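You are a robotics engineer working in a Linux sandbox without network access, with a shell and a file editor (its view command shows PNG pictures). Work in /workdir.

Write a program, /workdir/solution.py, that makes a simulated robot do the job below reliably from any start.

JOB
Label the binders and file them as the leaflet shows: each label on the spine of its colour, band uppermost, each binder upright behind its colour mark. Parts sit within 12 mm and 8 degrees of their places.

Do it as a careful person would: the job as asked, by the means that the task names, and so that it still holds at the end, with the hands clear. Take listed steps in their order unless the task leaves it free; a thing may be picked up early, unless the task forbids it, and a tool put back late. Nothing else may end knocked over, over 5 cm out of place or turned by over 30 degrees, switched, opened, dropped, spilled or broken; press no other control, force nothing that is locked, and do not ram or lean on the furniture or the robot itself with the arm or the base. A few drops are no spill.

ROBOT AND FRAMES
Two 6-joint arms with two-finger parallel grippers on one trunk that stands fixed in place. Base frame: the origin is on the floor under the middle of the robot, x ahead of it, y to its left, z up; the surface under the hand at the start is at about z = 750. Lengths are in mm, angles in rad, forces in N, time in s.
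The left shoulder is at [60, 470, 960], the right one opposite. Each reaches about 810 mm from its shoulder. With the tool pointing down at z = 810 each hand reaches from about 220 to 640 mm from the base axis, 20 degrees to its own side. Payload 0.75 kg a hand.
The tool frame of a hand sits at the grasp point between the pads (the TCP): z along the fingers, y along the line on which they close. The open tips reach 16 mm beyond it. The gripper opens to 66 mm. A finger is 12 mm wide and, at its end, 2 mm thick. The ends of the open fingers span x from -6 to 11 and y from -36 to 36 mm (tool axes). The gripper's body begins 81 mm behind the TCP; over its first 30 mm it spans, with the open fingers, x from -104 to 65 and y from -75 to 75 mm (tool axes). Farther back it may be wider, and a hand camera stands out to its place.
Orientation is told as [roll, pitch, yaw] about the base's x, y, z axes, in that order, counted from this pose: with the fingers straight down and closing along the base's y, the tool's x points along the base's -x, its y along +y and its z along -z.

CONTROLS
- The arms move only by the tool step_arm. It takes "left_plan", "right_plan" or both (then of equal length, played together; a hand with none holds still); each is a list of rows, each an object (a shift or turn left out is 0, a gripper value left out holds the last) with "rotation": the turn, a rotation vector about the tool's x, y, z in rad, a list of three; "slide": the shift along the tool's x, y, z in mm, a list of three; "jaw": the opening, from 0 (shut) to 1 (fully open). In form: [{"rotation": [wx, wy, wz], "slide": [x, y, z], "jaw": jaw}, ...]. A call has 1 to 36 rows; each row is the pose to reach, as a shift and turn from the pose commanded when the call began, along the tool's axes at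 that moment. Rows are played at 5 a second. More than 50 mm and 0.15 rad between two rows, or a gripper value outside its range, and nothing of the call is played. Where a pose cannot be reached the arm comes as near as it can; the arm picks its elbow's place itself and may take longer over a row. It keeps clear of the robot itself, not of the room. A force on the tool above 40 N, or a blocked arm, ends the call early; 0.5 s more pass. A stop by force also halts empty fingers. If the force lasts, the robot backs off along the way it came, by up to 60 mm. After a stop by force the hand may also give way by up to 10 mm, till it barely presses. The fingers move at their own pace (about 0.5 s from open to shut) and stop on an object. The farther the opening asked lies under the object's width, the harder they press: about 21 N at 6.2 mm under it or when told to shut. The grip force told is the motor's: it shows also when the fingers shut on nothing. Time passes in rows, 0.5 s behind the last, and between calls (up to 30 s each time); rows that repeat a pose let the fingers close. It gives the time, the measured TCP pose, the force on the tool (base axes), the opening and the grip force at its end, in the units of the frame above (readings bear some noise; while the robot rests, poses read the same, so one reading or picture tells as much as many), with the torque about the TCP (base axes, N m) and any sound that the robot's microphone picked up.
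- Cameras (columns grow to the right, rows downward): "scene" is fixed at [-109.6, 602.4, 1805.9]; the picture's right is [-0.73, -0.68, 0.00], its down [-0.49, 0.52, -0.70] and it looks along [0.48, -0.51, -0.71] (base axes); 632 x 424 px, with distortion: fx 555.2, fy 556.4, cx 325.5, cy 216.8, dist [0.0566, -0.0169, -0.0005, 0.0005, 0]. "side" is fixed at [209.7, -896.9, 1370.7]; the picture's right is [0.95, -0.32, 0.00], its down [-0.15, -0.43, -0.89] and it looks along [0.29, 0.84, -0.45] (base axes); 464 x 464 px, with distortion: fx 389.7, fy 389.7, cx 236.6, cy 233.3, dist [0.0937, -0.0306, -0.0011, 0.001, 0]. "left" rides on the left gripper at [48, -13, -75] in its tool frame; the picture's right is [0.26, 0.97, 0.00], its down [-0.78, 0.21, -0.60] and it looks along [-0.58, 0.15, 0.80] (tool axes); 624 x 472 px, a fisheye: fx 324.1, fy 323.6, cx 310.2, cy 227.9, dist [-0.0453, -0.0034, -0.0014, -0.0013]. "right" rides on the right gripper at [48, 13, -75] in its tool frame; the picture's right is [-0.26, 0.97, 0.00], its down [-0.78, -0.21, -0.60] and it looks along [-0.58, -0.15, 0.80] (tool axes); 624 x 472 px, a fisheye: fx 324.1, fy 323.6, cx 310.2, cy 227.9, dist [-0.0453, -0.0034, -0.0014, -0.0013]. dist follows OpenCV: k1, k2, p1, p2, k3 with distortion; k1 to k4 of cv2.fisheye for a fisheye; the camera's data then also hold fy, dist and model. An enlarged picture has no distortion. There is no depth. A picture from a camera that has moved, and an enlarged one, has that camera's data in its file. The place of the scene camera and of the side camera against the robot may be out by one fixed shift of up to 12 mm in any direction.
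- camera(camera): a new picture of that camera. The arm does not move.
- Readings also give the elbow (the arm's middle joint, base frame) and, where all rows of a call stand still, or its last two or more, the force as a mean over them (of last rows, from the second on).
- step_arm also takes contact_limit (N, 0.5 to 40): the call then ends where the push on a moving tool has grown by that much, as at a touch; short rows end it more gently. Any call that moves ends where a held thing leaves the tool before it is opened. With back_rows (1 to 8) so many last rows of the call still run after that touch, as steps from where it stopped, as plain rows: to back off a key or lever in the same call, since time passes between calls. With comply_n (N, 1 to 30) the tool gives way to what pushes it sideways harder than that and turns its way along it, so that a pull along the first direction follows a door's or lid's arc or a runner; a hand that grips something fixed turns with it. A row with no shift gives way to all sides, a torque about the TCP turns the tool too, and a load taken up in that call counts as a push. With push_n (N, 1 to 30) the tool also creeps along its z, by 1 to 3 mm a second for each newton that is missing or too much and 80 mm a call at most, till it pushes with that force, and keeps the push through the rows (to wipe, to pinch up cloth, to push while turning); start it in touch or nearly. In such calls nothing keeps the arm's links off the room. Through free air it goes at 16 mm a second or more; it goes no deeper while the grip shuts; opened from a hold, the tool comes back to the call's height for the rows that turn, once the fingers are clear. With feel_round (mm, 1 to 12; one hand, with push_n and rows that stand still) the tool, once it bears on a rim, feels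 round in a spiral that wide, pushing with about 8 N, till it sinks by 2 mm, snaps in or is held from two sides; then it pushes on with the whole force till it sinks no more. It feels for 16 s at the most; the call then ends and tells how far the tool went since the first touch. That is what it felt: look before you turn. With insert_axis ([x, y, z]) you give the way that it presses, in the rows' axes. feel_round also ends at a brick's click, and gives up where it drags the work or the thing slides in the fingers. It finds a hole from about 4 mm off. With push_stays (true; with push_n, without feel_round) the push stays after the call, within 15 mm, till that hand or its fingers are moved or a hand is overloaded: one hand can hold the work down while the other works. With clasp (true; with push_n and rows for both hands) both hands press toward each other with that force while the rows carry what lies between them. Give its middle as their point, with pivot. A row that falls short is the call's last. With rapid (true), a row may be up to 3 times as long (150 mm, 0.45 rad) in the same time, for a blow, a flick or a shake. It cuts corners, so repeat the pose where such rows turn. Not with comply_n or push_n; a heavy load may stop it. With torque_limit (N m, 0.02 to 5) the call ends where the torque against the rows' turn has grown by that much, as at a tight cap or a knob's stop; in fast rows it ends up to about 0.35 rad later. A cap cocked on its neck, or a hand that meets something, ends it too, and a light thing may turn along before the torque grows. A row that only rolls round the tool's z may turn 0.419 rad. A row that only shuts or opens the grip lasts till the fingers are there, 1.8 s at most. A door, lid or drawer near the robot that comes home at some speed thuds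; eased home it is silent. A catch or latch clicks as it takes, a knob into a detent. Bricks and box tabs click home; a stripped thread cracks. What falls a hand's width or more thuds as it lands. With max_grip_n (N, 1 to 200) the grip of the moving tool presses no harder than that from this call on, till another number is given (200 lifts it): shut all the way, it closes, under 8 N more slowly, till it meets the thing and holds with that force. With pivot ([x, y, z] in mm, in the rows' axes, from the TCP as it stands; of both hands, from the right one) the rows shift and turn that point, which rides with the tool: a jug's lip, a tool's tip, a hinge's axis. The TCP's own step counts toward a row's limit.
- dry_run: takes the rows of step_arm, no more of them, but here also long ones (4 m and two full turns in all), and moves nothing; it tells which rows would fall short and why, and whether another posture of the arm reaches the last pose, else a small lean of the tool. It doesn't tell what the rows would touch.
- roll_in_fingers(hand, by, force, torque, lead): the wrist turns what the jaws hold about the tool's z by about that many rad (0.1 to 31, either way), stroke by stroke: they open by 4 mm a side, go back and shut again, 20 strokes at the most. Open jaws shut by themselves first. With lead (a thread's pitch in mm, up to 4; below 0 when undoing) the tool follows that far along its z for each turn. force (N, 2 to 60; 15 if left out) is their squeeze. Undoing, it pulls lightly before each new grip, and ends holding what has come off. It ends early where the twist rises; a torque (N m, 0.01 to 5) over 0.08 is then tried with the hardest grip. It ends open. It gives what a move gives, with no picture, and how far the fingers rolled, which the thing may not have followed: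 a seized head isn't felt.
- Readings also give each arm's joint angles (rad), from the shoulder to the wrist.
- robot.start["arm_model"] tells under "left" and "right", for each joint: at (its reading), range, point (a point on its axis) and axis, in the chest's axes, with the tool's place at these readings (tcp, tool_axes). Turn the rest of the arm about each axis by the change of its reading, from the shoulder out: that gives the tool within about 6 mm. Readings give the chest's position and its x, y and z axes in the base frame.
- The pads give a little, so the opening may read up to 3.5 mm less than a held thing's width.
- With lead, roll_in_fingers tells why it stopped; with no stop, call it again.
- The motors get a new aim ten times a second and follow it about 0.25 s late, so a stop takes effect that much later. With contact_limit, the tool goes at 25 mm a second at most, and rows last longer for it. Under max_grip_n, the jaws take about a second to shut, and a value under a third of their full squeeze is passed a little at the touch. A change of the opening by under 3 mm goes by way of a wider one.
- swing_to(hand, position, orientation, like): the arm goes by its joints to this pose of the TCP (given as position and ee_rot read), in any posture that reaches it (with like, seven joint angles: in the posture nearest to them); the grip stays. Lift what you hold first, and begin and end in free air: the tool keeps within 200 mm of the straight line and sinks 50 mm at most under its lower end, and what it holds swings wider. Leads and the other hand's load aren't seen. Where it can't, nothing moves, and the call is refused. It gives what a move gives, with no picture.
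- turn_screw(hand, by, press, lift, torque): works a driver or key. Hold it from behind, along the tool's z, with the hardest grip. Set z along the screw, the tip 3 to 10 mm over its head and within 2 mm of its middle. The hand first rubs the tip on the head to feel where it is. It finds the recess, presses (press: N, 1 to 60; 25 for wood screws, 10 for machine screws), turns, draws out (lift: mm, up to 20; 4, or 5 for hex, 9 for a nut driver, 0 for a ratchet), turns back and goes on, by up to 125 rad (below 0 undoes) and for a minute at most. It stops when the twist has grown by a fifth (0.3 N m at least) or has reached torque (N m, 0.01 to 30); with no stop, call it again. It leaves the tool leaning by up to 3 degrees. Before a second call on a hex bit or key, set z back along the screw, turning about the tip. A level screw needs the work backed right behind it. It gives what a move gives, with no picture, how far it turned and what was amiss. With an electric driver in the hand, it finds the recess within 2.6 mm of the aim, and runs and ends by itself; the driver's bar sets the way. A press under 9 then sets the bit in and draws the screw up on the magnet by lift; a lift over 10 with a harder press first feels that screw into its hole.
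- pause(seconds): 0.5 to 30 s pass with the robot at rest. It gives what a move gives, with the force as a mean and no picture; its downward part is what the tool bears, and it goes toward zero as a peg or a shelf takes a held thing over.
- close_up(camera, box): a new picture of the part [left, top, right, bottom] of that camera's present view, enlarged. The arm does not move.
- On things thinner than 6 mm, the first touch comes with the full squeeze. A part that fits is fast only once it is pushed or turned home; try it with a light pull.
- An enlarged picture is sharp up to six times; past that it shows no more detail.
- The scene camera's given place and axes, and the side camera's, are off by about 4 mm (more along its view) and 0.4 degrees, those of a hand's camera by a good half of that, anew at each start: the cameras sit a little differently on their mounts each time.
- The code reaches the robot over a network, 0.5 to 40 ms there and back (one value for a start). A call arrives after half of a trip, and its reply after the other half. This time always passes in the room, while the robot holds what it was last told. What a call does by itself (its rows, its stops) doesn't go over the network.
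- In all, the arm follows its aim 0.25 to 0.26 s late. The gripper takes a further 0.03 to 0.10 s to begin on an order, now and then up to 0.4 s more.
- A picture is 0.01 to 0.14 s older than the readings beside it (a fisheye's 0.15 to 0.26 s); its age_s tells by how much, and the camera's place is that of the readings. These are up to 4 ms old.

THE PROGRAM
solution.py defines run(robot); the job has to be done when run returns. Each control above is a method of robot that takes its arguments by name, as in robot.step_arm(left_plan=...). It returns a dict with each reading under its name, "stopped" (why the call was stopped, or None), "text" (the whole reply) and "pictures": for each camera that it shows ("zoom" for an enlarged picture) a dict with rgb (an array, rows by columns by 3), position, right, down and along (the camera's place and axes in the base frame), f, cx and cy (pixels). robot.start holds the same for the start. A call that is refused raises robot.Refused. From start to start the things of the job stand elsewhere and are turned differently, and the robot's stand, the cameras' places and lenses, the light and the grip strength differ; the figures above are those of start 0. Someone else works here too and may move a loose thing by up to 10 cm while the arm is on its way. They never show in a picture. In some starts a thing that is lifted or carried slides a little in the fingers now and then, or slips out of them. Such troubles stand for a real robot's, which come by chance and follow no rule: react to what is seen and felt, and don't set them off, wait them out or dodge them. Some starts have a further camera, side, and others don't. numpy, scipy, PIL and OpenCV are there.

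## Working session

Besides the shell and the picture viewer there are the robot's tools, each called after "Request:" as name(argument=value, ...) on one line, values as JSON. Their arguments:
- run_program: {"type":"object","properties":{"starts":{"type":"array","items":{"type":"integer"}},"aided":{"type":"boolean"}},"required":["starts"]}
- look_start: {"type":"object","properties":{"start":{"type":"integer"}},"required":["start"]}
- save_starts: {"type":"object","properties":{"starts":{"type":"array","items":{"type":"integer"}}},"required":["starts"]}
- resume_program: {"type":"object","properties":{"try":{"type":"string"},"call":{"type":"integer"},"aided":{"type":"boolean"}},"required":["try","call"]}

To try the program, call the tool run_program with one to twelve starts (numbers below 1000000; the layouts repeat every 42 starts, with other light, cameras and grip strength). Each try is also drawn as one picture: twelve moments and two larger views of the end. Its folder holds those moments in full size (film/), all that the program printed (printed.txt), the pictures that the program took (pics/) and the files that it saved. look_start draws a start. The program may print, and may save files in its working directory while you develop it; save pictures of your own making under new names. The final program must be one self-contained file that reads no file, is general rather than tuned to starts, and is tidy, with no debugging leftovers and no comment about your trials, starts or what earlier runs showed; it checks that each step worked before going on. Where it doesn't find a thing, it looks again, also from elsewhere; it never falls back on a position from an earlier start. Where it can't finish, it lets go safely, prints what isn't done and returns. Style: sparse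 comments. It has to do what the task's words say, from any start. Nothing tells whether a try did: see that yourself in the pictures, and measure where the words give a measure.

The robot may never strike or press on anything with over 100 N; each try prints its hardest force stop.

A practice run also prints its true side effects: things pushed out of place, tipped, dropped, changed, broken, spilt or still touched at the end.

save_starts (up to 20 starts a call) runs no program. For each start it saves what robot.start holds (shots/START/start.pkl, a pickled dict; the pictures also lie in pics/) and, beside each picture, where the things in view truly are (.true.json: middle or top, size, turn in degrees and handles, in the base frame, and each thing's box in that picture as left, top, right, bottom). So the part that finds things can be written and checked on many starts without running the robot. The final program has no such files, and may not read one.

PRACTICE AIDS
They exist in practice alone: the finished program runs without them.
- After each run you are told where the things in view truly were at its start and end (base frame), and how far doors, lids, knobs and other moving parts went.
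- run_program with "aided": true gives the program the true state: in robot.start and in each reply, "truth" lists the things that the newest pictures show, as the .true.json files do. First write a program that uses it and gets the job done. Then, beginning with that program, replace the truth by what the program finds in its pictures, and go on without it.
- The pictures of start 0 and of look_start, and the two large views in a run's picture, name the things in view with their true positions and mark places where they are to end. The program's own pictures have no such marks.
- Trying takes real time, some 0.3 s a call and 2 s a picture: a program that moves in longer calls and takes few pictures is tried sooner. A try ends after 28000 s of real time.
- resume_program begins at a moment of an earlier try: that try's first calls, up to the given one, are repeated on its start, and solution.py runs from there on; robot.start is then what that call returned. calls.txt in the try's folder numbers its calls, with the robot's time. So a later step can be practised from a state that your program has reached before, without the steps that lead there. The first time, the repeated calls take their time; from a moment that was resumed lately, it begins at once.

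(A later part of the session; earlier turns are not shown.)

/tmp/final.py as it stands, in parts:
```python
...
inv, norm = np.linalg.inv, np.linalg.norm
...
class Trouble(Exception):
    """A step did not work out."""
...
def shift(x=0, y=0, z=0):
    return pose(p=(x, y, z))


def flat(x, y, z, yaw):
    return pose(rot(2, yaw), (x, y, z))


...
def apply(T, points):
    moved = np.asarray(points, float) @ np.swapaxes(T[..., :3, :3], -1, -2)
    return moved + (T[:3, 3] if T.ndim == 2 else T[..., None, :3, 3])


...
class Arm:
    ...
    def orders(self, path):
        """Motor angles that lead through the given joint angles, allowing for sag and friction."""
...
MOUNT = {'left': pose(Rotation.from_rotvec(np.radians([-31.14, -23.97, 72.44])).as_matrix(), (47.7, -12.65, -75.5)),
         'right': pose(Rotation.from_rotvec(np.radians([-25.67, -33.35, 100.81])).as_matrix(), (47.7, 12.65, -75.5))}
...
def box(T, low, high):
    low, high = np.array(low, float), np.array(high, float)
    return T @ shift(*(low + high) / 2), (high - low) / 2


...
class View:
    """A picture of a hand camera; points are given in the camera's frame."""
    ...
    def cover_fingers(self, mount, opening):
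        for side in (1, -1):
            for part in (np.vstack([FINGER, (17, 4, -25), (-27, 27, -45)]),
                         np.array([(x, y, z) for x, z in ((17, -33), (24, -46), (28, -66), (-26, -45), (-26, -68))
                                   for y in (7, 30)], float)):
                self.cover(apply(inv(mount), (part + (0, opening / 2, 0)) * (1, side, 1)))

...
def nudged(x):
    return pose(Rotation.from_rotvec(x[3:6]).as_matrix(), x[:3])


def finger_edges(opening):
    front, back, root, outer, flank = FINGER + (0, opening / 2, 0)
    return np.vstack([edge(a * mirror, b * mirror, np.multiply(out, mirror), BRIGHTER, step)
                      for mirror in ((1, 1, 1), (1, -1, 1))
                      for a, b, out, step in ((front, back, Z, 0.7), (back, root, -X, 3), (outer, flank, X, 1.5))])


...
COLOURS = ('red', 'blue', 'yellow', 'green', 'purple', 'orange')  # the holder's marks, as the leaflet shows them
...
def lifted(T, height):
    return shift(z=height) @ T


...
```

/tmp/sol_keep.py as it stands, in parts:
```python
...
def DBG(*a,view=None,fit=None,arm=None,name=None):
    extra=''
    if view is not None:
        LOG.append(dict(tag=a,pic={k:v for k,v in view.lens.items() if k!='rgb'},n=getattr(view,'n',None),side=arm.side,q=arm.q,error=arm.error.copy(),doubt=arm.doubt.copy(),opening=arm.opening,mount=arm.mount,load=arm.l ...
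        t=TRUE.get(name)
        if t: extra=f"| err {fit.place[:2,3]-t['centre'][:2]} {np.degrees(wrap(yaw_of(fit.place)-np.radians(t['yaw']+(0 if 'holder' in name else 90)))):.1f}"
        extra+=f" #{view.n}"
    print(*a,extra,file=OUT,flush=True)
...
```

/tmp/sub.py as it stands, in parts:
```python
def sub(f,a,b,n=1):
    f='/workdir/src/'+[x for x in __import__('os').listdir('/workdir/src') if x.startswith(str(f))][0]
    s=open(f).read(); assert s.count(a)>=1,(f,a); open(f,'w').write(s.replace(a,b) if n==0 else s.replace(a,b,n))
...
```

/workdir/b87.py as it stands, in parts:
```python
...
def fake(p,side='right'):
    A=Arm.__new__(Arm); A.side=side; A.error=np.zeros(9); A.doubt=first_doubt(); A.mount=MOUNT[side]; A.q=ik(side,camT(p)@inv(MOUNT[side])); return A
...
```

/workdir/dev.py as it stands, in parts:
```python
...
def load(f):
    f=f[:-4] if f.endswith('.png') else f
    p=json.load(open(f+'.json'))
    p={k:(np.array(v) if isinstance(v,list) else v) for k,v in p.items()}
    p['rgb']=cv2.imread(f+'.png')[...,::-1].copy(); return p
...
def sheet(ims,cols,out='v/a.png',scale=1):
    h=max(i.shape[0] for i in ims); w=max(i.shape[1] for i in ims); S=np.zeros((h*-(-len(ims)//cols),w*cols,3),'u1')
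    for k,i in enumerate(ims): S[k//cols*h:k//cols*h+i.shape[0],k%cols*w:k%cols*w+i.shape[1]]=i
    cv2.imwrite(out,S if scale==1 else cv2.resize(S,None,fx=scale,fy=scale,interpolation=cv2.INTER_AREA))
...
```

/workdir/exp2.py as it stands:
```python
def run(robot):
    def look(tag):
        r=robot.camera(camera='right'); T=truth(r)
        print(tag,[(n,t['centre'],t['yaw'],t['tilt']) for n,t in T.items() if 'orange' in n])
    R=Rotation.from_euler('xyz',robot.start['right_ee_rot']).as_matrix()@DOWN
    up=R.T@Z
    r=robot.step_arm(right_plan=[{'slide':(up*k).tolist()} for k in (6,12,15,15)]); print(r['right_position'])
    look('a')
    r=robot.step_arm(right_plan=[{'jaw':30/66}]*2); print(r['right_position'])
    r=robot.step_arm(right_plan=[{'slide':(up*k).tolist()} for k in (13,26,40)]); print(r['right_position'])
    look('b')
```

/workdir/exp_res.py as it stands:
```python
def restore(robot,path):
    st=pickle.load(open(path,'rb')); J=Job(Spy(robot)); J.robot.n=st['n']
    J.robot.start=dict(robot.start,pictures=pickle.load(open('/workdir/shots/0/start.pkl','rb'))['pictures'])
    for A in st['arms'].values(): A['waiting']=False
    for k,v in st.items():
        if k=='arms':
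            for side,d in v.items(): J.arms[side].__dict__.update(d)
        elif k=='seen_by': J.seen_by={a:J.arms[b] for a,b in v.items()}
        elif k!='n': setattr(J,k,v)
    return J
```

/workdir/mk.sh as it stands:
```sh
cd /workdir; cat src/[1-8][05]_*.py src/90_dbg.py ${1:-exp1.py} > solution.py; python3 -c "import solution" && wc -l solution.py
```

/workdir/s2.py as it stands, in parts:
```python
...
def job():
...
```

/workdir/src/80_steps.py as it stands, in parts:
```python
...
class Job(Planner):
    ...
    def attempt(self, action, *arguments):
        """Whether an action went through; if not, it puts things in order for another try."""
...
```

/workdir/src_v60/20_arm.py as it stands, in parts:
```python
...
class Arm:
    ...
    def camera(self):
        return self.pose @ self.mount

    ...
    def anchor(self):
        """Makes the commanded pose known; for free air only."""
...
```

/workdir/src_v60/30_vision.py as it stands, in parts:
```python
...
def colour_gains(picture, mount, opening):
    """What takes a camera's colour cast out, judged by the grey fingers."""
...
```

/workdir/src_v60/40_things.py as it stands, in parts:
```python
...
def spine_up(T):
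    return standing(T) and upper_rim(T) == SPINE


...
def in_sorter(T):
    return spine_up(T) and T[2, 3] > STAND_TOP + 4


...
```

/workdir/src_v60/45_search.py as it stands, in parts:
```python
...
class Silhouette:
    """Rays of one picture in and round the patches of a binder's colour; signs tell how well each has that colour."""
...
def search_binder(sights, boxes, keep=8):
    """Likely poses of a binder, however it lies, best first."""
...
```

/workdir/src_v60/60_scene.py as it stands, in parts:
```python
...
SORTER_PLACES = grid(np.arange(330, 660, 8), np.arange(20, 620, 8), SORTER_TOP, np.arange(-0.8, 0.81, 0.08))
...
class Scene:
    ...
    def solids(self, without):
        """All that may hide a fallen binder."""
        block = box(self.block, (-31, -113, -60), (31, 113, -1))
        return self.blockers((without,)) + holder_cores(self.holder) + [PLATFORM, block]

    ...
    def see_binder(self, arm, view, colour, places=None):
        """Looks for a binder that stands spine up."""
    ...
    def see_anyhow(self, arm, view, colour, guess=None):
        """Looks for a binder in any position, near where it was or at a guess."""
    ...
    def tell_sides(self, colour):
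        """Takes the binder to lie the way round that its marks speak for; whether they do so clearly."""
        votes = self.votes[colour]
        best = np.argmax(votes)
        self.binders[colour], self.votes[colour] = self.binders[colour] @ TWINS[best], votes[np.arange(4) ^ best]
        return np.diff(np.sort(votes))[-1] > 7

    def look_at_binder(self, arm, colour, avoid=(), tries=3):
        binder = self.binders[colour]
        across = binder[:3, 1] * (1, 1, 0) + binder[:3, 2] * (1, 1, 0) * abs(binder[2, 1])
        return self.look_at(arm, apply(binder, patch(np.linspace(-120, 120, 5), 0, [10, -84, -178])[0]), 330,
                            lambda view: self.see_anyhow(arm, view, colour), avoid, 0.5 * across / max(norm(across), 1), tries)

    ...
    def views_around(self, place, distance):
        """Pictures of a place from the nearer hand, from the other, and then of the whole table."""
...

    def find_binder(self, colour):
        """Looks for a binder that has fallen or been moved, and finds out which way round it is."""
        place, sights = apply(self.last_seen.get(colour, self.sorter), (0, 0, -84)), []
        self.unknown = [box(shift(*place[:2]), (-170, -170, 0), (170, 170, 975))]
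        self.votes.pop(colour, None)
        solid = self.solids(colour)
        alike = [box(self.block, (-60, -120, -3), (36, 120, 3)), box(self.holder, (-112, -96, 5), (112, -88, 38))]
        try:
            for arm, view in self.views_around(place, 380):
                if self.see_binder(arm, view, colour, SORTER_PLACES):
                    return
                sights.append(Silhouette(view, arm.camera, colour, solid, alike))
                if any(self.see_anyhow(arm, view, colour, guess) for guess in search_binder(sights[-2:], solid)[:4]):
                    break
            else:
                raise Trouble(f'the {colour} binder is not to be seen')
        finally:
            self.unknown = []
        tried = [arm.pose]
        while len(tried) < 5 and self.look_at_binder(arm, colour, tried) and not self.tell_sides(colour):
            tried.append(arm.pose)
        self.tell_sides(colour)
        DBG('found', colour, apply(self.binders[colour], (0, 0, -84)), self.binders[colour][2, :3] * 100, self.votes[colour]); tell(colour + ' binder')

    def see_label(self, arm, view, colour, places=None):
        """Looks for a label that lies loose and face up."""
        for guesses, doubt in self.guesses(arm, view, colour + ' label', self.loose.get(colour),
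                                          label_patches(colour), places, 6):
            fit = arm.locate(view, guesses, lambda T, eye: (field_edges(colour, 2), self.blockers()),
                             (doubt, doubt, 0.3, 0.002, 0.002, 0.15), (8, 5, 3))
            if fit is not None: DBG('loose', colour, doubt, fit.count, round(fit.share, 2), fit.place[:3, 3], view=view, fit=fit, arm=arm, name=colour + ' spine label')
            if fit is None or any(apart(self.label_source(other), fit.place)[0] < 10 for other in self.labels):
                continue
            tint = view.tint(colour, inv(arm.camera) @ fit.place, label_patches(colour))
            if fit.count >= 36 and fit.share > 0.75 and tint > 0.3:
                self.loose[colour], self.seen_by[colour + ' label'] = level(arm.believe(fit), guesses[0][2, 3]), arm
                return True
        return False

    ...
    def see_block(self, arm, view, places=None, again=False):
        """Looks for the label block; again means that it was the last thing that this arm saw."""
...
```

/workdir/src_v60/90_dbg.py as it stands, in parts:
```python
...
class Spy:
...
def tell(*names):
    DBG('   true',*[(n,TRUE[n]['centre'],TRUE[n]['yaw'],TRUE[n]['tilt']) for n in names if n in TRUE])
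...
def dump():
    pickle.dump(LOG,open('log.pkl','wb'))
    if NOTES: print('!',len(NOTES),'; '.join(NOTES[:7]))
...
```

View /workdir/v/a.png

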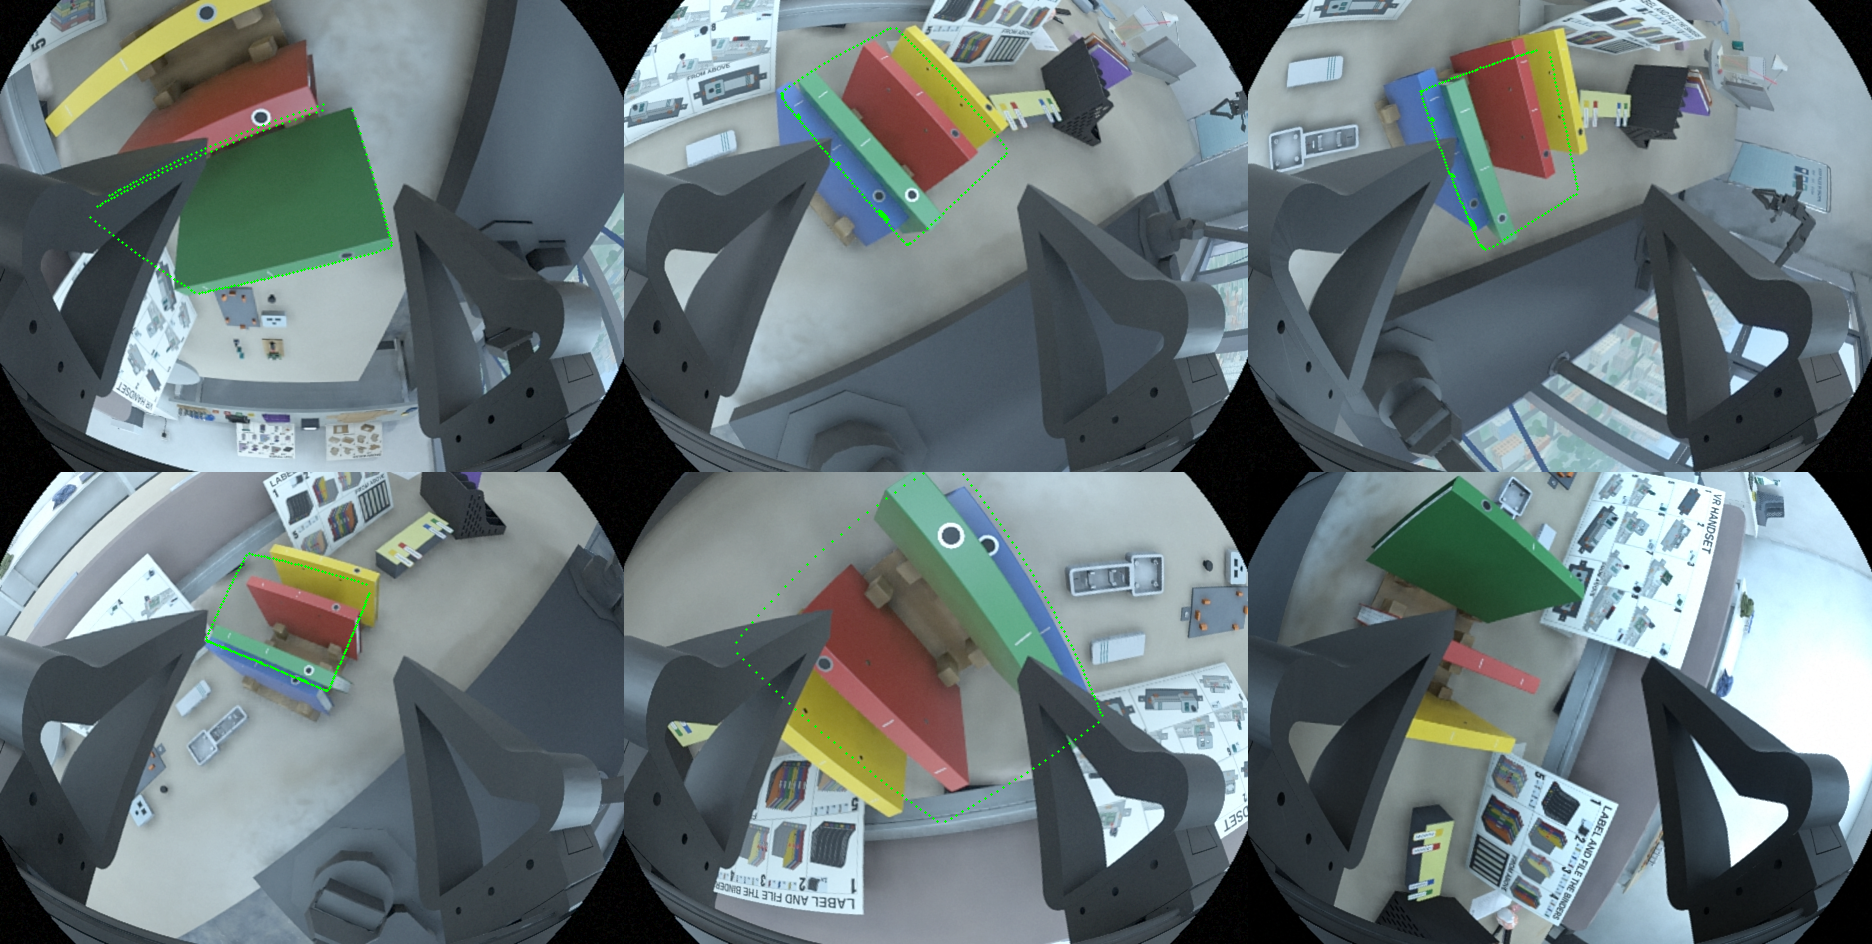

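```bash
cd /workdir; sed -n 286,299p runs/073_start317/calls.txt; cat src/45_search.py; cat > /tmp/e.py <<'E'
exec(open('/tmp/sub.py').read())
s=open('/workdir/src/60_scene.py').read()
a=s.index("    def find_binder(self, colour):"); b=s.index("    def see_label(self")
new='''    def confirm(self, arm, colour):
        """Looks at a binder from elsewhere till it is clear which way round it is; whether any such picture shows it."""
        tried = [arm.pose]
        with suppress(Trouble):
            while len(tried) < 5 and self.look_at_binder(arm, colour, tried):
                tried.append(arm.pose)
                if self.tell_sides(colour):
                    break
        self.tell_sides(colour)
        return len(tried) > 1

    def find_binder(self, colour):
        """Looks for a binder that has fallen or been moved, till two pictures agree on how it lies."""
        place, sights, doubted = apply(self.last_seen.get(colour, self.sorter), (0, 0, -84)), [], []
        self.unknown = unknown = [box(shift(*place[:2]), (-170, -170, 0), (170, 170, 975))]
        solid = self.solids(colour)
        alike = [box(self.block, (-60, -120, -3), (36, 120, 3)), box(self.holder, (-112, -96, 5), (112, -88, 38))]
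        try:
            for arm, view in self.views_around(place, 380):
                self.votes.pop(colour, None)
                if self.see_binder(arm, view, colour, SORTER_PLACES):
                    return
                sights.append(Silhouette(view, arm.camera, colour, solid, alike))
                again = any(self.see_anyhow(arm, view, colour, guess) for guess in doubted)
                if again or any(self.see_anyhow(arm, view, colour, guess) for guess in search_binder(sights[-2:], solid)[:4]):
                    self.unknown = []
                    if self.confirm(arm, colour) or again:
                        DBG('found', colour, apply(self.binders[colour], (0, 0, -84)), self.binders[colour][2, :3] * 100, self.votes[colour]); tell(colour + ' binder')
                        return
                    self.unknown, doubted = unknown, [self.binders.pop(colour)]
        finally:
            self.unknown = []
        raise Trouble(f'the {colour} binder is not to be seen')

'''
open('/workdir/src/60_scene.py','w').write(s[:a]+new+s[b:])
E
python3 /tmp/e.py; python3 strip.py /tmp/final.py
cat > s4.py <<'E'
from s2 import *
J=job(); out={}
J.labels={'yellow':5,'red':4,'purple':3,'orange':2,'blue':1,'green':0}; J.binders={}; J.filed=set()
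def view(A,n,o=66):
    p=load(d+f'{n:03d}_{A.side}'); v=View(p,A.gains); q=fake(p,A.side).q
    A.bias=np.zeros(6); A.orders([q]); A.q=q; v.cover_fingers(A.mount,o); return v
for A,n in ((J.left,6),(J.right,10)):
    A.gains=colour_gains(load(d+'000_'+A.side),MOUNT[A.side],66)
    fit=View(load(d+f'{n:03d}_{A.side}'),A.gains).fit(finger_edges(66), lambda x: inv(MOUNT[A.side] @ nudged(x)), np.diag(np.square([2, 2, 3, 0.004, 0.004, 0.004])), (22, 12, 6, 3)); A.mount=MOUNT[A.side]@nudged(fit.x)
A=J.right
J.see_block(A,view(A,14)); J.see_block(A,view(A,17),again=True); J.see_block(A,view(A,21),again=True); J.see_block(A,view(A,28),again=True)
A=J.left
J.see_block(A,view(A,41)); J.see_block(A,view(A,45),again=True)
v=view(A,49)
for c in COLOURS: J.see_binder(A,v,c,SORTER_PLACES)
del J.binders['orange'],J.binders['purple'],J.labels['orange'],J.labels['purple']
J.see_binder(A,view(A,323,36),'green'); J.last_seen['green']=lifted(J.binders.pop('green'),50)
J.holder=flat(522,-416,750,np.radians(-26)); J.filed={'orange','purple'}; J.places_on_block=dict(J.labels); J.laid={'orange':np.eye(4),'purple':np.eye(4)}; J.surveyed=[]
st={k:v for k,v in J.__dict__.items() if k not in('arms','left','right','seen_by')}
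st['arms']={k:{a:getattr(A,a) for a in('error','doubt','mount','gains')} for k,A in J.arms.items()}; st['seen_by']={}; st['n']=296
pickle.dump(st,open('/workdir/st317.pkl','wb'))
solid=J.solids('green'); S={n:(lambda v:(v,A.q.copy(),Silhouette(v,A.camera,'green',solid,[])))(view(A,n)) for n in (337,340,344,347,350)}
for pair in ((337,340),(337,344),(337,347),(337,350)):
    v,A.q,_=S[pair[1]]; J.binders.pop('green',None); e,dd=A.error.copy(),A.doubt.copy()
    ok=any(J.see_anyhow(A,v,'green',guess) for guess in search_binder([S[n][2] for n in pair],solid)[:4]); print('>>',pair,ok)
    if ok:
        for n in S:
            T=J.binders['green']; v,A.q,_=S[n]; print('     ',n,J.see_anyhow(A,v,'green')); J.binders['green']=T
    A.error,A.doubt=e,dd
E
python3 s4.py | grep -v "^binder\|search\|votes"
```

```text
286 367.6 s camera
287 368.4 s step_arm
288 369.1 s step_arm
289 369.9 s step_arm
290 371.0 s step_arm
291 371.9 s step_arm
292 373.1 s step_arm
293 375.9 s step_arm
294 376.9 s step_arm
295 378.6 s step_arm
296 379.3 s swing_to
297 381.6 s step_arm
298 382.6 s pause
299 382.6 s camera
# ---------------------------------------------------- search in any position

class Silhouette:
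    """Rays of one picture in and round the patches of a binder's colour; signs tell how well each has that colour."""

    def __init__(self, view, camera, colour, blockers, alike=()):
        likeness = cv2.GaussianBlur(view.likeness(colour), (0, 0), 2)
        patches = cv2.morphologyEx((likeness * view.clear > 0.5).astype('u1'), cv2.MORPH_OPEN, np.ones((9, 9)))
        near = (cv2.distanceTransform(1 - patches, cv2.DIST_L2, 3) < 45) & (view.clear > 0)
        rows, columns = np.nonzero(near)
        picks = np.random.default_rng(0).permutation(len(rows))[:700]
        rows, columns = rows[picks], columns[picks]
        self.eye, self.ways = camera[:3, 3], view.rays(np.c_[columns, rows]) @ camera[:3, :3].T
        self.depths = free_depth(self.eye, self.ways, blockers)
        self.signs = (2 * likeness[rows, columns] - 1) * np.isinf(free_depth(self.eye, self.ways, alike))
        self.seeds = self.ways[(patches[rows, columns] > 0) & (self.signs > 0) & (self.ways[:, 2] < -0.3)]
        self.weight = near.sum() / max(1, len(rows)) / view.lens['f'] ** 2

    def score(self, middles):
        """The area in which binders with these middles would show their colour and do, less that in which they don't."""
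        R = middles[:, :3, :3].astype('f4')
        start = ((self.eye - middles[:, None, :3, 3]) @ R).astype('f4')
        ways = self.ways.astype('f4') @ R + np.float32(1e-9)
        depth, axis = pierce(start, ways, np.float32([111, 11, 84]))
        coloured = (depth < self.depths) & ((axis == 1) | ((axis == 2) & (ways[..., 2] < 0)))
        return self.weight * (coloured @ self.signs)


def half_height(R):
    return np.abs(R[..., 2, :3]) @ (111, 11, 84)


def search_binder(sights, boxes, keep=8):
    """Likely poses of a binder, however it lies, best first."""
    random, n = np.random.default_rng(0), 5000
    sights = [sight for sight in sights if len(sight.seeds) > 15]
    if not sights:
        return []

    def score(T):
        raised = np.minimum(T[:, 2, 3] - half_height(T) - TABLE, 30)
        sunk = np.maximum(-6 - gaps(apply(T @ inv(MIDDLE), BINDER_BALLS[:, :3]), 8, boxes).min(1), 0)
        shown = sum(np.concatenate([sight.score(part) for part in np.array_split(T, len(T) // 500 + 1)]) for sight in sights)
        return shown - np.abs(shown) * (raised / 600 + sunk / 60)

    tilt = np.choose(random.integers(0, 5, n), [0, np.pi / 2, -np.pi / 2, *random.uniform(-np.pi / 2, np.pi / 2, (2, n))])
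    spin = random.integers(0, 4, n) * np.pi / 2 + random.normal(size=n) * 0.5 * (random.random(n) < 0.25)
    T = np.tile(np.eye(4), (n, 1, 1))
    T[:, :3, :3] = rot(2, random.uniform(-np.pi, np.pi, n)) @ rot(0, tilt) @ rot(1, spin)
    heights = TABLE + half_height(T) + random.uniform(0, 220, n) * (random.random(n) < 0.3)
    for k, sight in enumerate(sights):
        part = slice(k, n, len(sights))
        ways = sight.seeds[random.integers(0, len(sight.seeds), (len(T[part]), 2))].sum(1)
        T[part, :3, 3] = sight.eye + ways * ((heights[part] - sight.eye[2]) / ways[:, 2])[:, None]
    scores = score(T)
    for spread, count in zip(0.72 ** np.arange(11), (60, 40, 30, 20, 20, 14, 14, keep, keep, keep, keep)):
        T = T[np.argsort(-scores)[:count]]
        if count == 20:
            T = np.array([T[k] @ S for k in range(5) for S in HALF_TURNS] + list(T[5:]))
        tries = np.repeat(T[:, None], 40, 1)
        noise = random.normal(size=(len(T), 39, 6)) * (random.random((len(T), 39, 6)) < 0.6) * spread
        turns = Rotation.from_rotvec(0.25 * noise[..., :3].reshape(-1, 3)).as_matrix().reshape(-1, 39, 3, 3)
        tries[:, 1:, :3, :3] = turns @ T[:, None, :3, :3]
        tries[:, 1:, :3, 3] += 30 * noise[..., 3:]
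        tries[..., 2, 3] = np.maximum(tries[..., 2, 3], TABLE + half_height(tries))
        scores = score(tries.reshape(-1, 4, 4)).reshape(len(T), -1)
        T, scores = tries[np.arange(len(T)), scores.argmax(1)], scores.max(1)
    DBG('   search', *np.sort(-scores * 1000).round())
    return list(T[np.argsort(-scores)] @ inv(MIDDLE))


unused local model T
unused local model T
unused local model T
undefined set()
2524 lines; over 130: 0 ; semicolons []
block 10 203 1.0 0  #None
block 4 409 0.99 1  #None
block 4 415 1.0 0  #None
block 4 317 0.77 0  #None
block 10 398 0.98 5  #None
block 4 143 0.35 3  #None
block 10 396 1.0 4  #None
anyhow green 57 0.41 0 [431.2 297.4 903.8] [  1.   19.3 -98.1]  #None
anyhow green 60 0.43 0 [430.2 298.9 904.8] [ -1.5 -19.1 -98.1]  #None
anyhow green 59 0.42 0 [430.7 297.7 904. ] [  1.4  19.2 -98.1]  #None
anyhow green 61 0.44 0 [430.5 297.8 903.5] [ -1.2 -19.1 -98.2]  #None
>> (337, 340) False
anyhow green 178 0.97 0 [434.1 303.3 881.3] [  0.4 -26.2  96.5]  #None
>> (337, 344) True
anyhow green 180 0.9 0 [433.9 306.2 880.8] [ -0.5 -27.5  96.2]  #None
      337 True
anyhow green 153 0.98 0 [431.9 299.5 875.5] [ -1.  -29.1  95.7]  #None
      340 True
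anyhow green 176 0.95 0 [433.3 301.4 879.5] [ -0.4 -27.1  96.3]  #None
      344 True
anyhow green 250 0.76 0 [423.9 315.  867.8] [  1.1 -22.5  97.4]  #None
      347 True
anyhow green 151 0.98 0 [430.8 306.  879.9] [ -0.4 -26.2  96.5]  #None
      350 True
anyhow green 220 0.67 0 [426.7 312.7 872.4] [-1.5 23.2 97.3]  #None
>> (337, 347) True
anyhow green 161 0.81 0 [439.6 305.  880.4] [ 0.3 27.8 96. ]  #None
      337 True
anyhow green 118 0.75 0 [437.5 304.6 879.8] [ 0.8 29.8 95.5]  #None
      340 True
anyhow green 143 0.77 0 [439.8 306.2 881.3] [-1.  26.4 96.4]  #None
      344 True
anyhow green 221 0.68 0 [426.9 315.3 877.5] [-1.1 23.2 97.3]  #None
      347 True
anyhow green 149 0.61 1 [435.4 319.4 871.6] [ 6.7 11.4 99.1]  #None
      350 False
anyhow green 118 0.91 0 [430.8 306.7 884.6] [ 1.1 25.4 96.7]  #None
>> (337, 350) True
anyhow green 161 0.81 1 [437.3 307.3 880.9] [ 0.6 26.8 96.3]  #None
      337 True
anyhow green 119 0.75 0 [434.5 303.  879.1] [ 1.4 30.  95.4]  #None
      340 True
anyhow green 137 0.77 0 [436.5 304.9 879. ] [-0.3 26.8 96.3]  #None
      344 True
anyhow green 219 0.67 0 [426.1 316.9 871.9] [-1.1 22.6 97.4]  #None
      347 True
anyhow green 118 0.91 0 [433.6 307.5 885.5] [ 0.5 25.5 96.7]  #None
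      350 True
```

```bash
cd /workdir; cat exp_res.py > exp2.py; cat >> exp2.py <<'E'
def run(robot):
    J=restore(robot,'/workdir/st317.pkl')
    for A in J.arms.values(): A.anchor()
    for _ in range(8):
        J.attempt(J.step,'green',['yellow','blue','red'])
        T=J.binders.get('green')
        if T is not None and spine_up(T) and not in_sorter(T): break
    r=J.robot.camera(camera='scene'); tell('green binder','blue binder','red binder','yellow binder','slotted sorter')
    dump()
E
bash mk.sh exp2.py
```

```text
2647 solution.py
```

Request:
resume_program(try="073_start317", call=296, aided=true)

```text
start 317: the program crashed; ended at 379 s after 0 calls; force stops 0; side effects: none; picture: runs/074_start317/film.png
truly, at the start (base frame, mm): binder holder middle [525.0, -431.0, 845.0], turned -19.0 degrees; red binder middle [486.0, 211.0, 842.0], turned -68.0 degrees; red spine label middle [485.0, -100.0, 810.0], turned -88.0 degrees; blue binder middle [437.0, 333.0, 842.0], turned -68.0 degrees; blue spine label middle [489.0, -208.0, 810.0], turned -88.0 degrees; yellow binder middle [520.0, 130.0, 842.0], turned -68.0 degrees; yellow spine label middle [483.0, -64.0, 810.0], turned -88.0 degrees; green binder middle [453.0, 293.0, 842.0], turned -68.0 degrees; green spine label middle [491.0, -244.0, 810.0], turned -88.0 degrees; purple binder middle [503.0, 170.0, 842.0], turned -68.0 degrees; purple spine label middle [486.0, -136.0, 810.0], turned -88.0 degrees; orange binder middle [470.0, 252.0, 842.0], turned -68.0 degrees; orange spine label middle [488.0, -172.0, 810.0], turned -88.0 degrees; label block middle [512.0, -153.0, 780.0], turned -88.0 degrees; slotted sorter middle [478.0, 232.0, 775.0], turned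 -68.0 degrees
truly, at the end (base frame, mm): binder holder middle [522.0, -416.0, 845.0], turned -26.0 degrees; red binder middle [486.0, 211.0, 842.0], turned -68.0 degrees; red spine label middle [485.0, -100.0, 810.0], turned -88.0 degrees; blue binder middle [435.0, 338.0, 843.0], turned -68.0 degrees; blue spine label middle [489.0, -208.0, 810.0], turned -88.0 degrees; yellow binder middle [520.0, 130.0, 842.0], turned -68.0 degrees; yellow spine label middle [483.0, -64.0, 810.0], turned -88.0 degrees; green binder middle [425.0, 302.0, 878.0], turned -68.0 degrees; green spine label middle [491.0, -244.0, 810.0], turned -88.0 degrees; purple binder middle [571.0, -437.0, 867.0], turned -25.0 degrees; purple spine label middle [536.0, -514.0, 905.0], turned -25.0 degrees; orange binder middle [607.0, -452.0, 867.0], turned -25.0 degrees; orange spine label middle [571.0, -528.0, 905.0], turned -25.0 degrees; slotted sorter middle [478.0, 232.0, 775.0], turned -68.0 degrees
truly, parts that move: clip box lid turns from 0 (shut) to 150 (open) degrees: -0 at the start, -0 to -0 on the way, -0 at the end
Traceback (most recent call last):
  File "solution.py", line 2640, in run
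    J=restore(robot,'/workdir/st317.pkl')
  File "solution.py", line 2630, in restore
    st=pickle.load(open(path,'rb')); J=Job(Spy(robot)); J.robot.n=st['n']
                                       ~~~^^^^^^^^^^^^
  File "solution.py", line 1315, in __init__
    self.arms = {side: Arm(robot, side) for side in SHOULDER}
                       ~~~^^^^^^^^^^^^^
  File "solution.py", line 200, in __init__
    self.gains = colour_gains(robot.start['pictures'][side], self.mount, self.opening)
                              ~~~~~~~~~~~~~~~~~~~~~~~^^^^^^
KeyError: 'left'
```

```bash
cd /workdir; python3 strip.py >/dev/null; cut -c1-220 runs/074_start317/dbg.txt | grep -v "search" | head -120
```

```text
(no output)
```

```bash
cd /workdir; python3 - <<'E'
s=open('exp2.py').read()
s=s.replace("J=Job(Spy(robot)); J.robot.n=st['n']\n    J.robot.start=dict(robot.start,pictures=pickle.load(open('/workdir/shots/0/start.pkl','rb'))['pictures'])","S=Spy(robot); S.n=st['n']\n    S.start=dict(robot.start,pictures=pickle.load(open('/workdir/shots/0/start.pkl','rb'))['pictures']); J=Job(S)")
open('exp2.py','w').write(s); print(s)
E
bash mk.sh exp2.py
```

```text
def restore(robot,path):
    st=pickle.load(open(path,'rb')); S=Spy(robot); S.n=st['n']
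    S.start=dict(robot.start,pictures=pickle.load(open('/workdir/shots/0/start.pkl','rb'))['pictures']); J=Job(S)
    for A in st['arms'].values(): A['waiting']=False
    for k,v in st.items():
        if k=='arms':
            for side,d in v.items(): J.arms[side].__dict__.update(d)
        elif k=='seen_by': J.seen_by={a:J.arms[b] for a,b in v.items()}
        elif k!='n': setattr(J,k,v)
    return J
def run(robot):
    J=restore(robot,'/workdir/st317.pkl')
    for A in J.arms.values(): A.anchor()
    for _ in range(8):
        J.attempt(J.step,'green',['yellow','blue','red'])
        T=J.binders.get('green')
        if T is not None and spine_up(T) and not in_sorter(T): break
    r=J.robot.camera(camera='scene'); tell('green binder','blue binder','red binder','yellow binder','slotted sorter')
    dump()

2647 solution.py
```

Request:
resume_program(try="073_start317", call=296, aided=true)

```text
start 317: the program ran to its end; ended at 439 s after 30 calls; force stops 0; side effects: none; picture: runs/075_start317/film.png
truly, at the start (base frame, mm): binder holder middle [525.0, -431.0, 845.0], turned -19.0 degrees; red binder middle [486.0, 211.0, 842.0], turned -68.0 degrees; red spine label middle [485.0, -100.0, 810.0], turned -88.0 degrees; blue binder middle [437.0, 333.0, 842.0], turned -68.0 degrees; blue spine label middle [489.0, -208.0, 810.0], turned -88.0 degrees; yellow binder middle [520.0, 130.0, 842.0], turned -68.0 degrees; yellow spine label middle [483.0, -64.0, 810.0], turned -88.0 degrees; green binder middle [453.0, 293.0, 842.0], turned -68.0 degrees; green spine label middle [491.0, -244.0, 810.0], turned -88.0 degrees; purple binder middle [503.0, 170.0, 842.0], turned -68.0 degrees; purple spine label middle [486.0,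 -136.0, 810.0], turned -88.0 degrees; orange binder middle [470.0, 252.0, 842.0], turned -68.0 degrees; orange spine label middle [488.0, -172.0, 810.0], turned -88.0 degrees; label block middle [512.0, -153.0, 780.0], turned -88.0 degrees; slotted sorter middle [478.0, 232.0, 775.0], turned -68.0 degrees
truly, at the end (base frame, mm): binder holder middle [522.0, -416.0, 845.0], turned -26.0 degrees; red binder middle [486.0, 212.0, 842.0], turned -68.0 degrees; red spine label middle [485.0, -100.0, 810.0], turned -88.0 degrees; blue binder middle [437.0, 333.0, 842.0], turned -68.0 degrees; blue spine label middle [489.0, -208.0, 810.0], turned -88.0 degrees; yellow binder middle [519.0, 130.0, 842.0], turned -68.0 degrees; yellow spine label middle [483.0, -64.0, 810.0], turned -88.0 degrees; green binder middle [339.0, 377.0, 834.0], turned -45.0 degrees; green spine label middle [491.0, -244.0, 810.0], turned -88.0 degrees; purple binder middle [571.0, -437.0, 867.0], turned -25.0 degrees; purple spine label middle [536.0, -514.0, 905.0], turned -25.0 degrees; orange binder middle [607.0, -452.0, 867.0], turned -25.0 degrees; orange spine label middle [571.0, -528.0, 905.0], turned -25.0 degrees; slotted sorter middle [478.0, 232.0, 775.0], turned -68.0 degrees; lower shell middle [460.0, 503.0, 760.0], turned -90.0 degrees; battery cover middle [570.0, 503.0, 757.0], turned -90.0 degrees
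! 1 313 left arm finds no free way
```

```bash
cd /workdir; python3 strip.py >/dev/null; cut -c1-220 runs/075_start317/dbg.txt | grep -v "search" | head -120
```

```text
binder green 21 55 0.39 4 11 0 | err [-69.9  38.9] -1.4 #301
anyhow green 157 0.95 0 [433.6 307.2 882. ] [ -0.4 -26.4  96.4]  #301
   votes [ 24. -22. -16.   0.] 
anyhow green 211 0.77 1 [427.4 296.8 879.9] [ -2.1 -30.9  95.1]  #304
   votes [ 74. -46. -34. -20.] 
found green [427.4 296.8 879.9] [ -2.1 -30.9  95.1] [ 74. -46. -34. -20.] 
   true ('green binder', [425.0, 302.0, 878.0], -68.0, 90) 
restand 0.7877048599507077 left [ 8.6  0.  -9.1] 0 [ 290. -140.  834.] 
anyhow green 138 1.0 0 [431.3 303.8 879.4] [  0.2 -32.1  94.7]  #308
   votes [126. -74. -60. -47.] 
  home 7.5 1.9 
at binder l 410.7 [429.2 329.7 949.1] e [-1.   0.3 -1.3] 0.4 F [-5.6  2.2  1.3] o 38.1 0.0   
!!!!! the left arm finds no free way step>restand>carry>set_down>go>route>route>route call 313 
   at l 414.4 [ 387.4  314.2 1134.2]  F [ 0.6 -0.3 -6.4] o 21.4 32.6   
   at r 380.9 [ 332.4 -467.6 1182.7]  F [-0.6 -0.1 -1.4] o 27.5 0.0   
held top 48 0.33 [ 0.  -0.   0.2] [ 0.   0.1 -0.2] #315 
down l 433.8 [350.7 389.1 909.3] e [ 1.7 -0.1  1.2] 0.6 F [-1.  -0.7  9.1] o 21.4 33.3   
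binder green 4 162 1.0 32 41 0 | err [4.7 7.1] -1.1 #325
   true ('green spine label', [491.0, -244.0, 810.0], -88.0, 0) ('green binder', [339.0, 377.0, 834.0], -45.0, 90) 
   true ('green binder', [339.0, 377.0, 834.0], -45.0, 90) ('blue binder', [437.0, 333.0, 842.0], -68.0, 90) ('red binder', [486.0, 212.0, 842.0], -68.0, 90) ('yellow binder', [519.0, 130.0, 842.0], -68.0, 90) ('slotted 
```

```bash
cd /workdir; cat > s5.py <<'E'
exec(open('s4.py').read().split("solid=J.solids")[0])
J.binders.pop('green',None); looks=iter((340,344,347,344,340,347))
def views_around(place,dist):
    for n in (337,350): print('VIEW',n); yield A,view(A,n)
def look_at_binder(arm,colour,avoid=(),tries=3):
    for _ in range(tries):
        n=next(looks); print('LOOK',n)
        if J.see_anyhow(arm,view(A,n),colour): return True
    return False
J.views_around=views_around; J.look_at_binder=look_at_binder
exec(open('src/90_dbg.py').read().split('def tell')[1].join(['def tell',''] ).split('NOTES')[0])
J.find_binder('green'); print(J.binders['green'][:3,3],J.unknown)
E
python3 s5.py 2>&1 | grep -v "^binder\|search\|votes\|^block"
for s in 309 313; do ls runs/073_start$s/pics | grep png | sed 's/.png//; s/_left/L/; s/_right/r/' | tr '\n' ' '; echo; echo; done
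```

```text
VIEW 337
anyhow green 96 0.78 0 [449.  267.5 958.7] [ -0.1 -97.6 -21.7]  #None
LOOK 340
anyhow green 87 0.41 0 [451.5 251.9 962.9] [ -1.8 -98.8 -15.4]  #None
LOOK 344
anyhow green 80 0.36 0 [451.2 256.4 976.2] [  2.4 -95.1 -30.7]  #None
LOOK 347
anyhow green 57 0.37 0 [444.4 261.9 964.1] [ -0.1 -96.7 -25.5]  #None
VIEW 350
anyhow green 42 0.45 0 [448.6 258.9 962.7] [  0.  -97.3 -23. ]  #None
anyhow green 117 0.91 0 [430.8 306.9 884.7] [ 1.1 25.4 96.7]  #None
LOOK 344
anyhow green 140 0.77 0 [433.5 302.7 880.2] [ 0.1 26.8 96.3]  #None
found green [433.5 302.7 880.2] [ -0.1 -26.8  96.3] [ 30. -18. -16. -11.] 
   true 
[425.4 323.7 961.2] []
000L 000r 000_scene 000_side 006L 010r 014r 017r 021r 024r 028r 032r 037L 041L 045L 050r 065r 069L 088L 092L 105L 118r 139r 143r 160r 163r 174r 178r 198r 203L 221L 226r 237r 241r 244r 254r 257r 260r 276r 286r 306r 309r 329r 332r 340r 343r 364r 369L 386L 390L 393L 404L 416r 436r 439r 457r 460r 470r 474r 492r 495r 510r 513L 531L 535r 538r 548r 559r 578r 581r 600r 603r 614r 617r 634r 638L 656L 659L 662L 674L 685r 703r 706r 725r 728r 737r 740r 757r 761L 779L 783r 787r 797r 800r 808r 826r 829r 846r 849r 857r 860r 878r 

000L 000r 000_scene 000_side 006L 009L 013L 018r 021r 025r 028r 032r 036r 039r 043L 046L 050L 054L 059r 072r 076L 080L 084L 104L 108L 119L 131r 151r 155r 172r 176r 185r 189r 205r 209L 227L 232r 242r 251r 270r 273r 293r 296r 307r 310r 331r 335L 352L 355L 366L 377r 397r 401r 418r 422r 431r 434r 453r 457L 475L 479r 489r 497r 515r 518r 537r 540r 551r 554r 569r 573L 590L 594r 597r 609r 617r 634r 637r 656r 659r 668r 671r 688r 692L 709L 714r 725r 735r 756r 759r 774r 777r 785r 788r 806r 
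```

```bash
cd /workdir; cat > s1.py <<'E'
from dev import *
ims=[]
for s,ns in ((309,(237,241,244,254,257,260)),(313,(72,76,80,84,104,108)),(313,(335,352,355,366,573,590))):
    for n in ns:
        f=glob.glob(f'runs/073_start{s}/pics/{n:03d}_*.png')[0]; im=(255*(cv2.imread(f)/255.)**.75).astype('u1'); cv2.putText(im,f'{s} '+os.path.basename(f)[:-4],(5,28),0,0.9,(0,255,255),2); ims.append(im)
sheet(ims,6,scale=.5)
E
python3 s1.py
```

```text
(no output)
```

View /workdir/v/a.png

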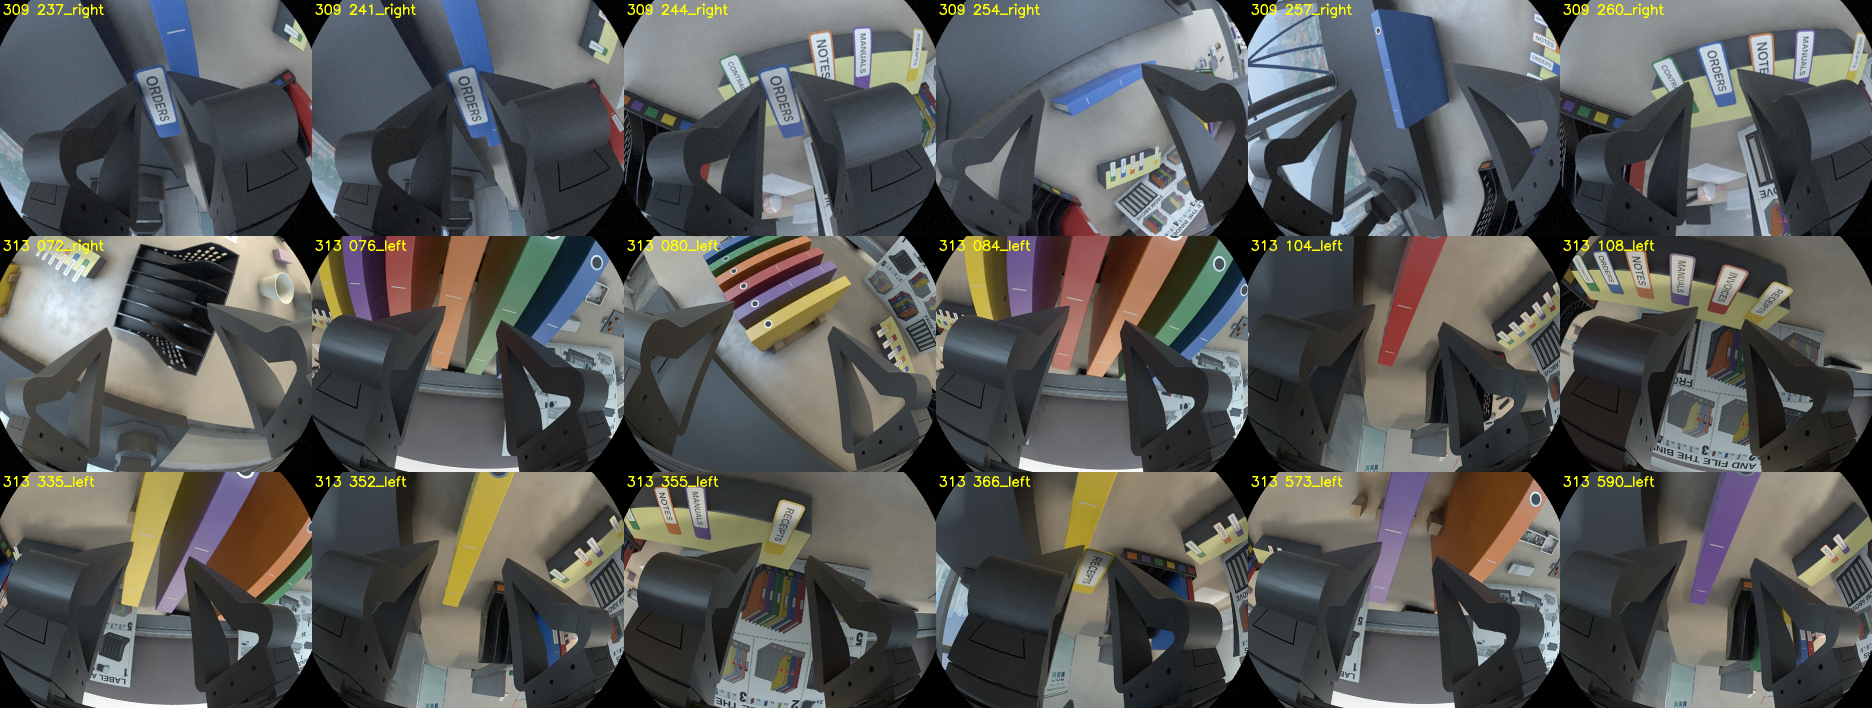

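```bash
cd /workdir; python3 strip.py; diff solution_073.py solution.py; python3 -c "import solution; print('ok')"; grep -n "DBG\|show(\|tell(\|pickle\|open(" solution.py | head; rm -rf src_v61; cp -r src src_v61; ls runs | tail -4
```

```text
unused local model T
unused local model T
unused local model T
undefined set()
2524 lines; over 130: 0 ; semicolons []
1569a1570,1580
>     def confirm(self, arm, colour):
>         """Looks at a binder from elsewhere till it is clear which way round it is; whether any such picture shows it."""
>         tried = [arm.pose]
>         with suppress(Trouble):
>             while len(tried) < 5 and self.look_at_binder(arm, colour, tried):
>                 tried.append(arm.pose)
>                 if self.tell_sides(colour):
>                     break
>         self.tell_sides(colour)
>         return len(tried) > 1
> 
1571,1574c1582,1584
<         """Looks for a binder that has fallen or been moved, and finds out which way round it is."""
<         place, sights = apply(self.last_seen.get(colour, self.sorter), (0, 0, -84)), []
<         self.unknown = [box(shift(*place[:2]), (-170, -170, 0), (170, 170, 975))]
<         self.votes.pop(colour, None)
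---
>         """Looks for a binder that has fallen or been moved, till two pictures agree on how it lies."""
>         place, sights, doubted = apply(self.last_seen.get(colour, self.sorter), (0, 0, -84)), [], []
>         self.unknown = unknown = [box(shift(*place[:2]), (-170, -170, 0), (170, 170, 975))]
1578a1589
>                 self.votes.pop(colour, None)
1582,1585c1593,1598
<                 if any(self.see_anyhow(arm, view, colour, guess) for guess in search_binder(sights[-2:], solid)[:4]):
<                     break
<             else:
<                 raise Trouble(f'the {colour} binder is not to be seen')
---
>                 again = any(self.see_anyhow(arm, view, colour, guess) for guess in doubted)
>                 if again or any(self.see_anyhow(arm, view, colour, guess) for guess in search_binder(sights[-2:], solid)[:4]):
>                     self.unknown = []
>                     if self.confirm(arm, colour) or again:
>                         return
>                     self.unknown, doubted = unknown, [self.binders.pop(colour)]
1588,1591c1601
<         tried = [arm.pose]
<         while len(tried) < 5 and self.look_at_binder(arm, colour, tried) and not self.tell_sides(colour):
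<             tried.append(arm.pose)
<         self.tell_sides(colour)
---
>         raise Trouble(f'the {colour} binder is not to be seen')
ok
073_start333
073_start338
074_start317
075_start317
```

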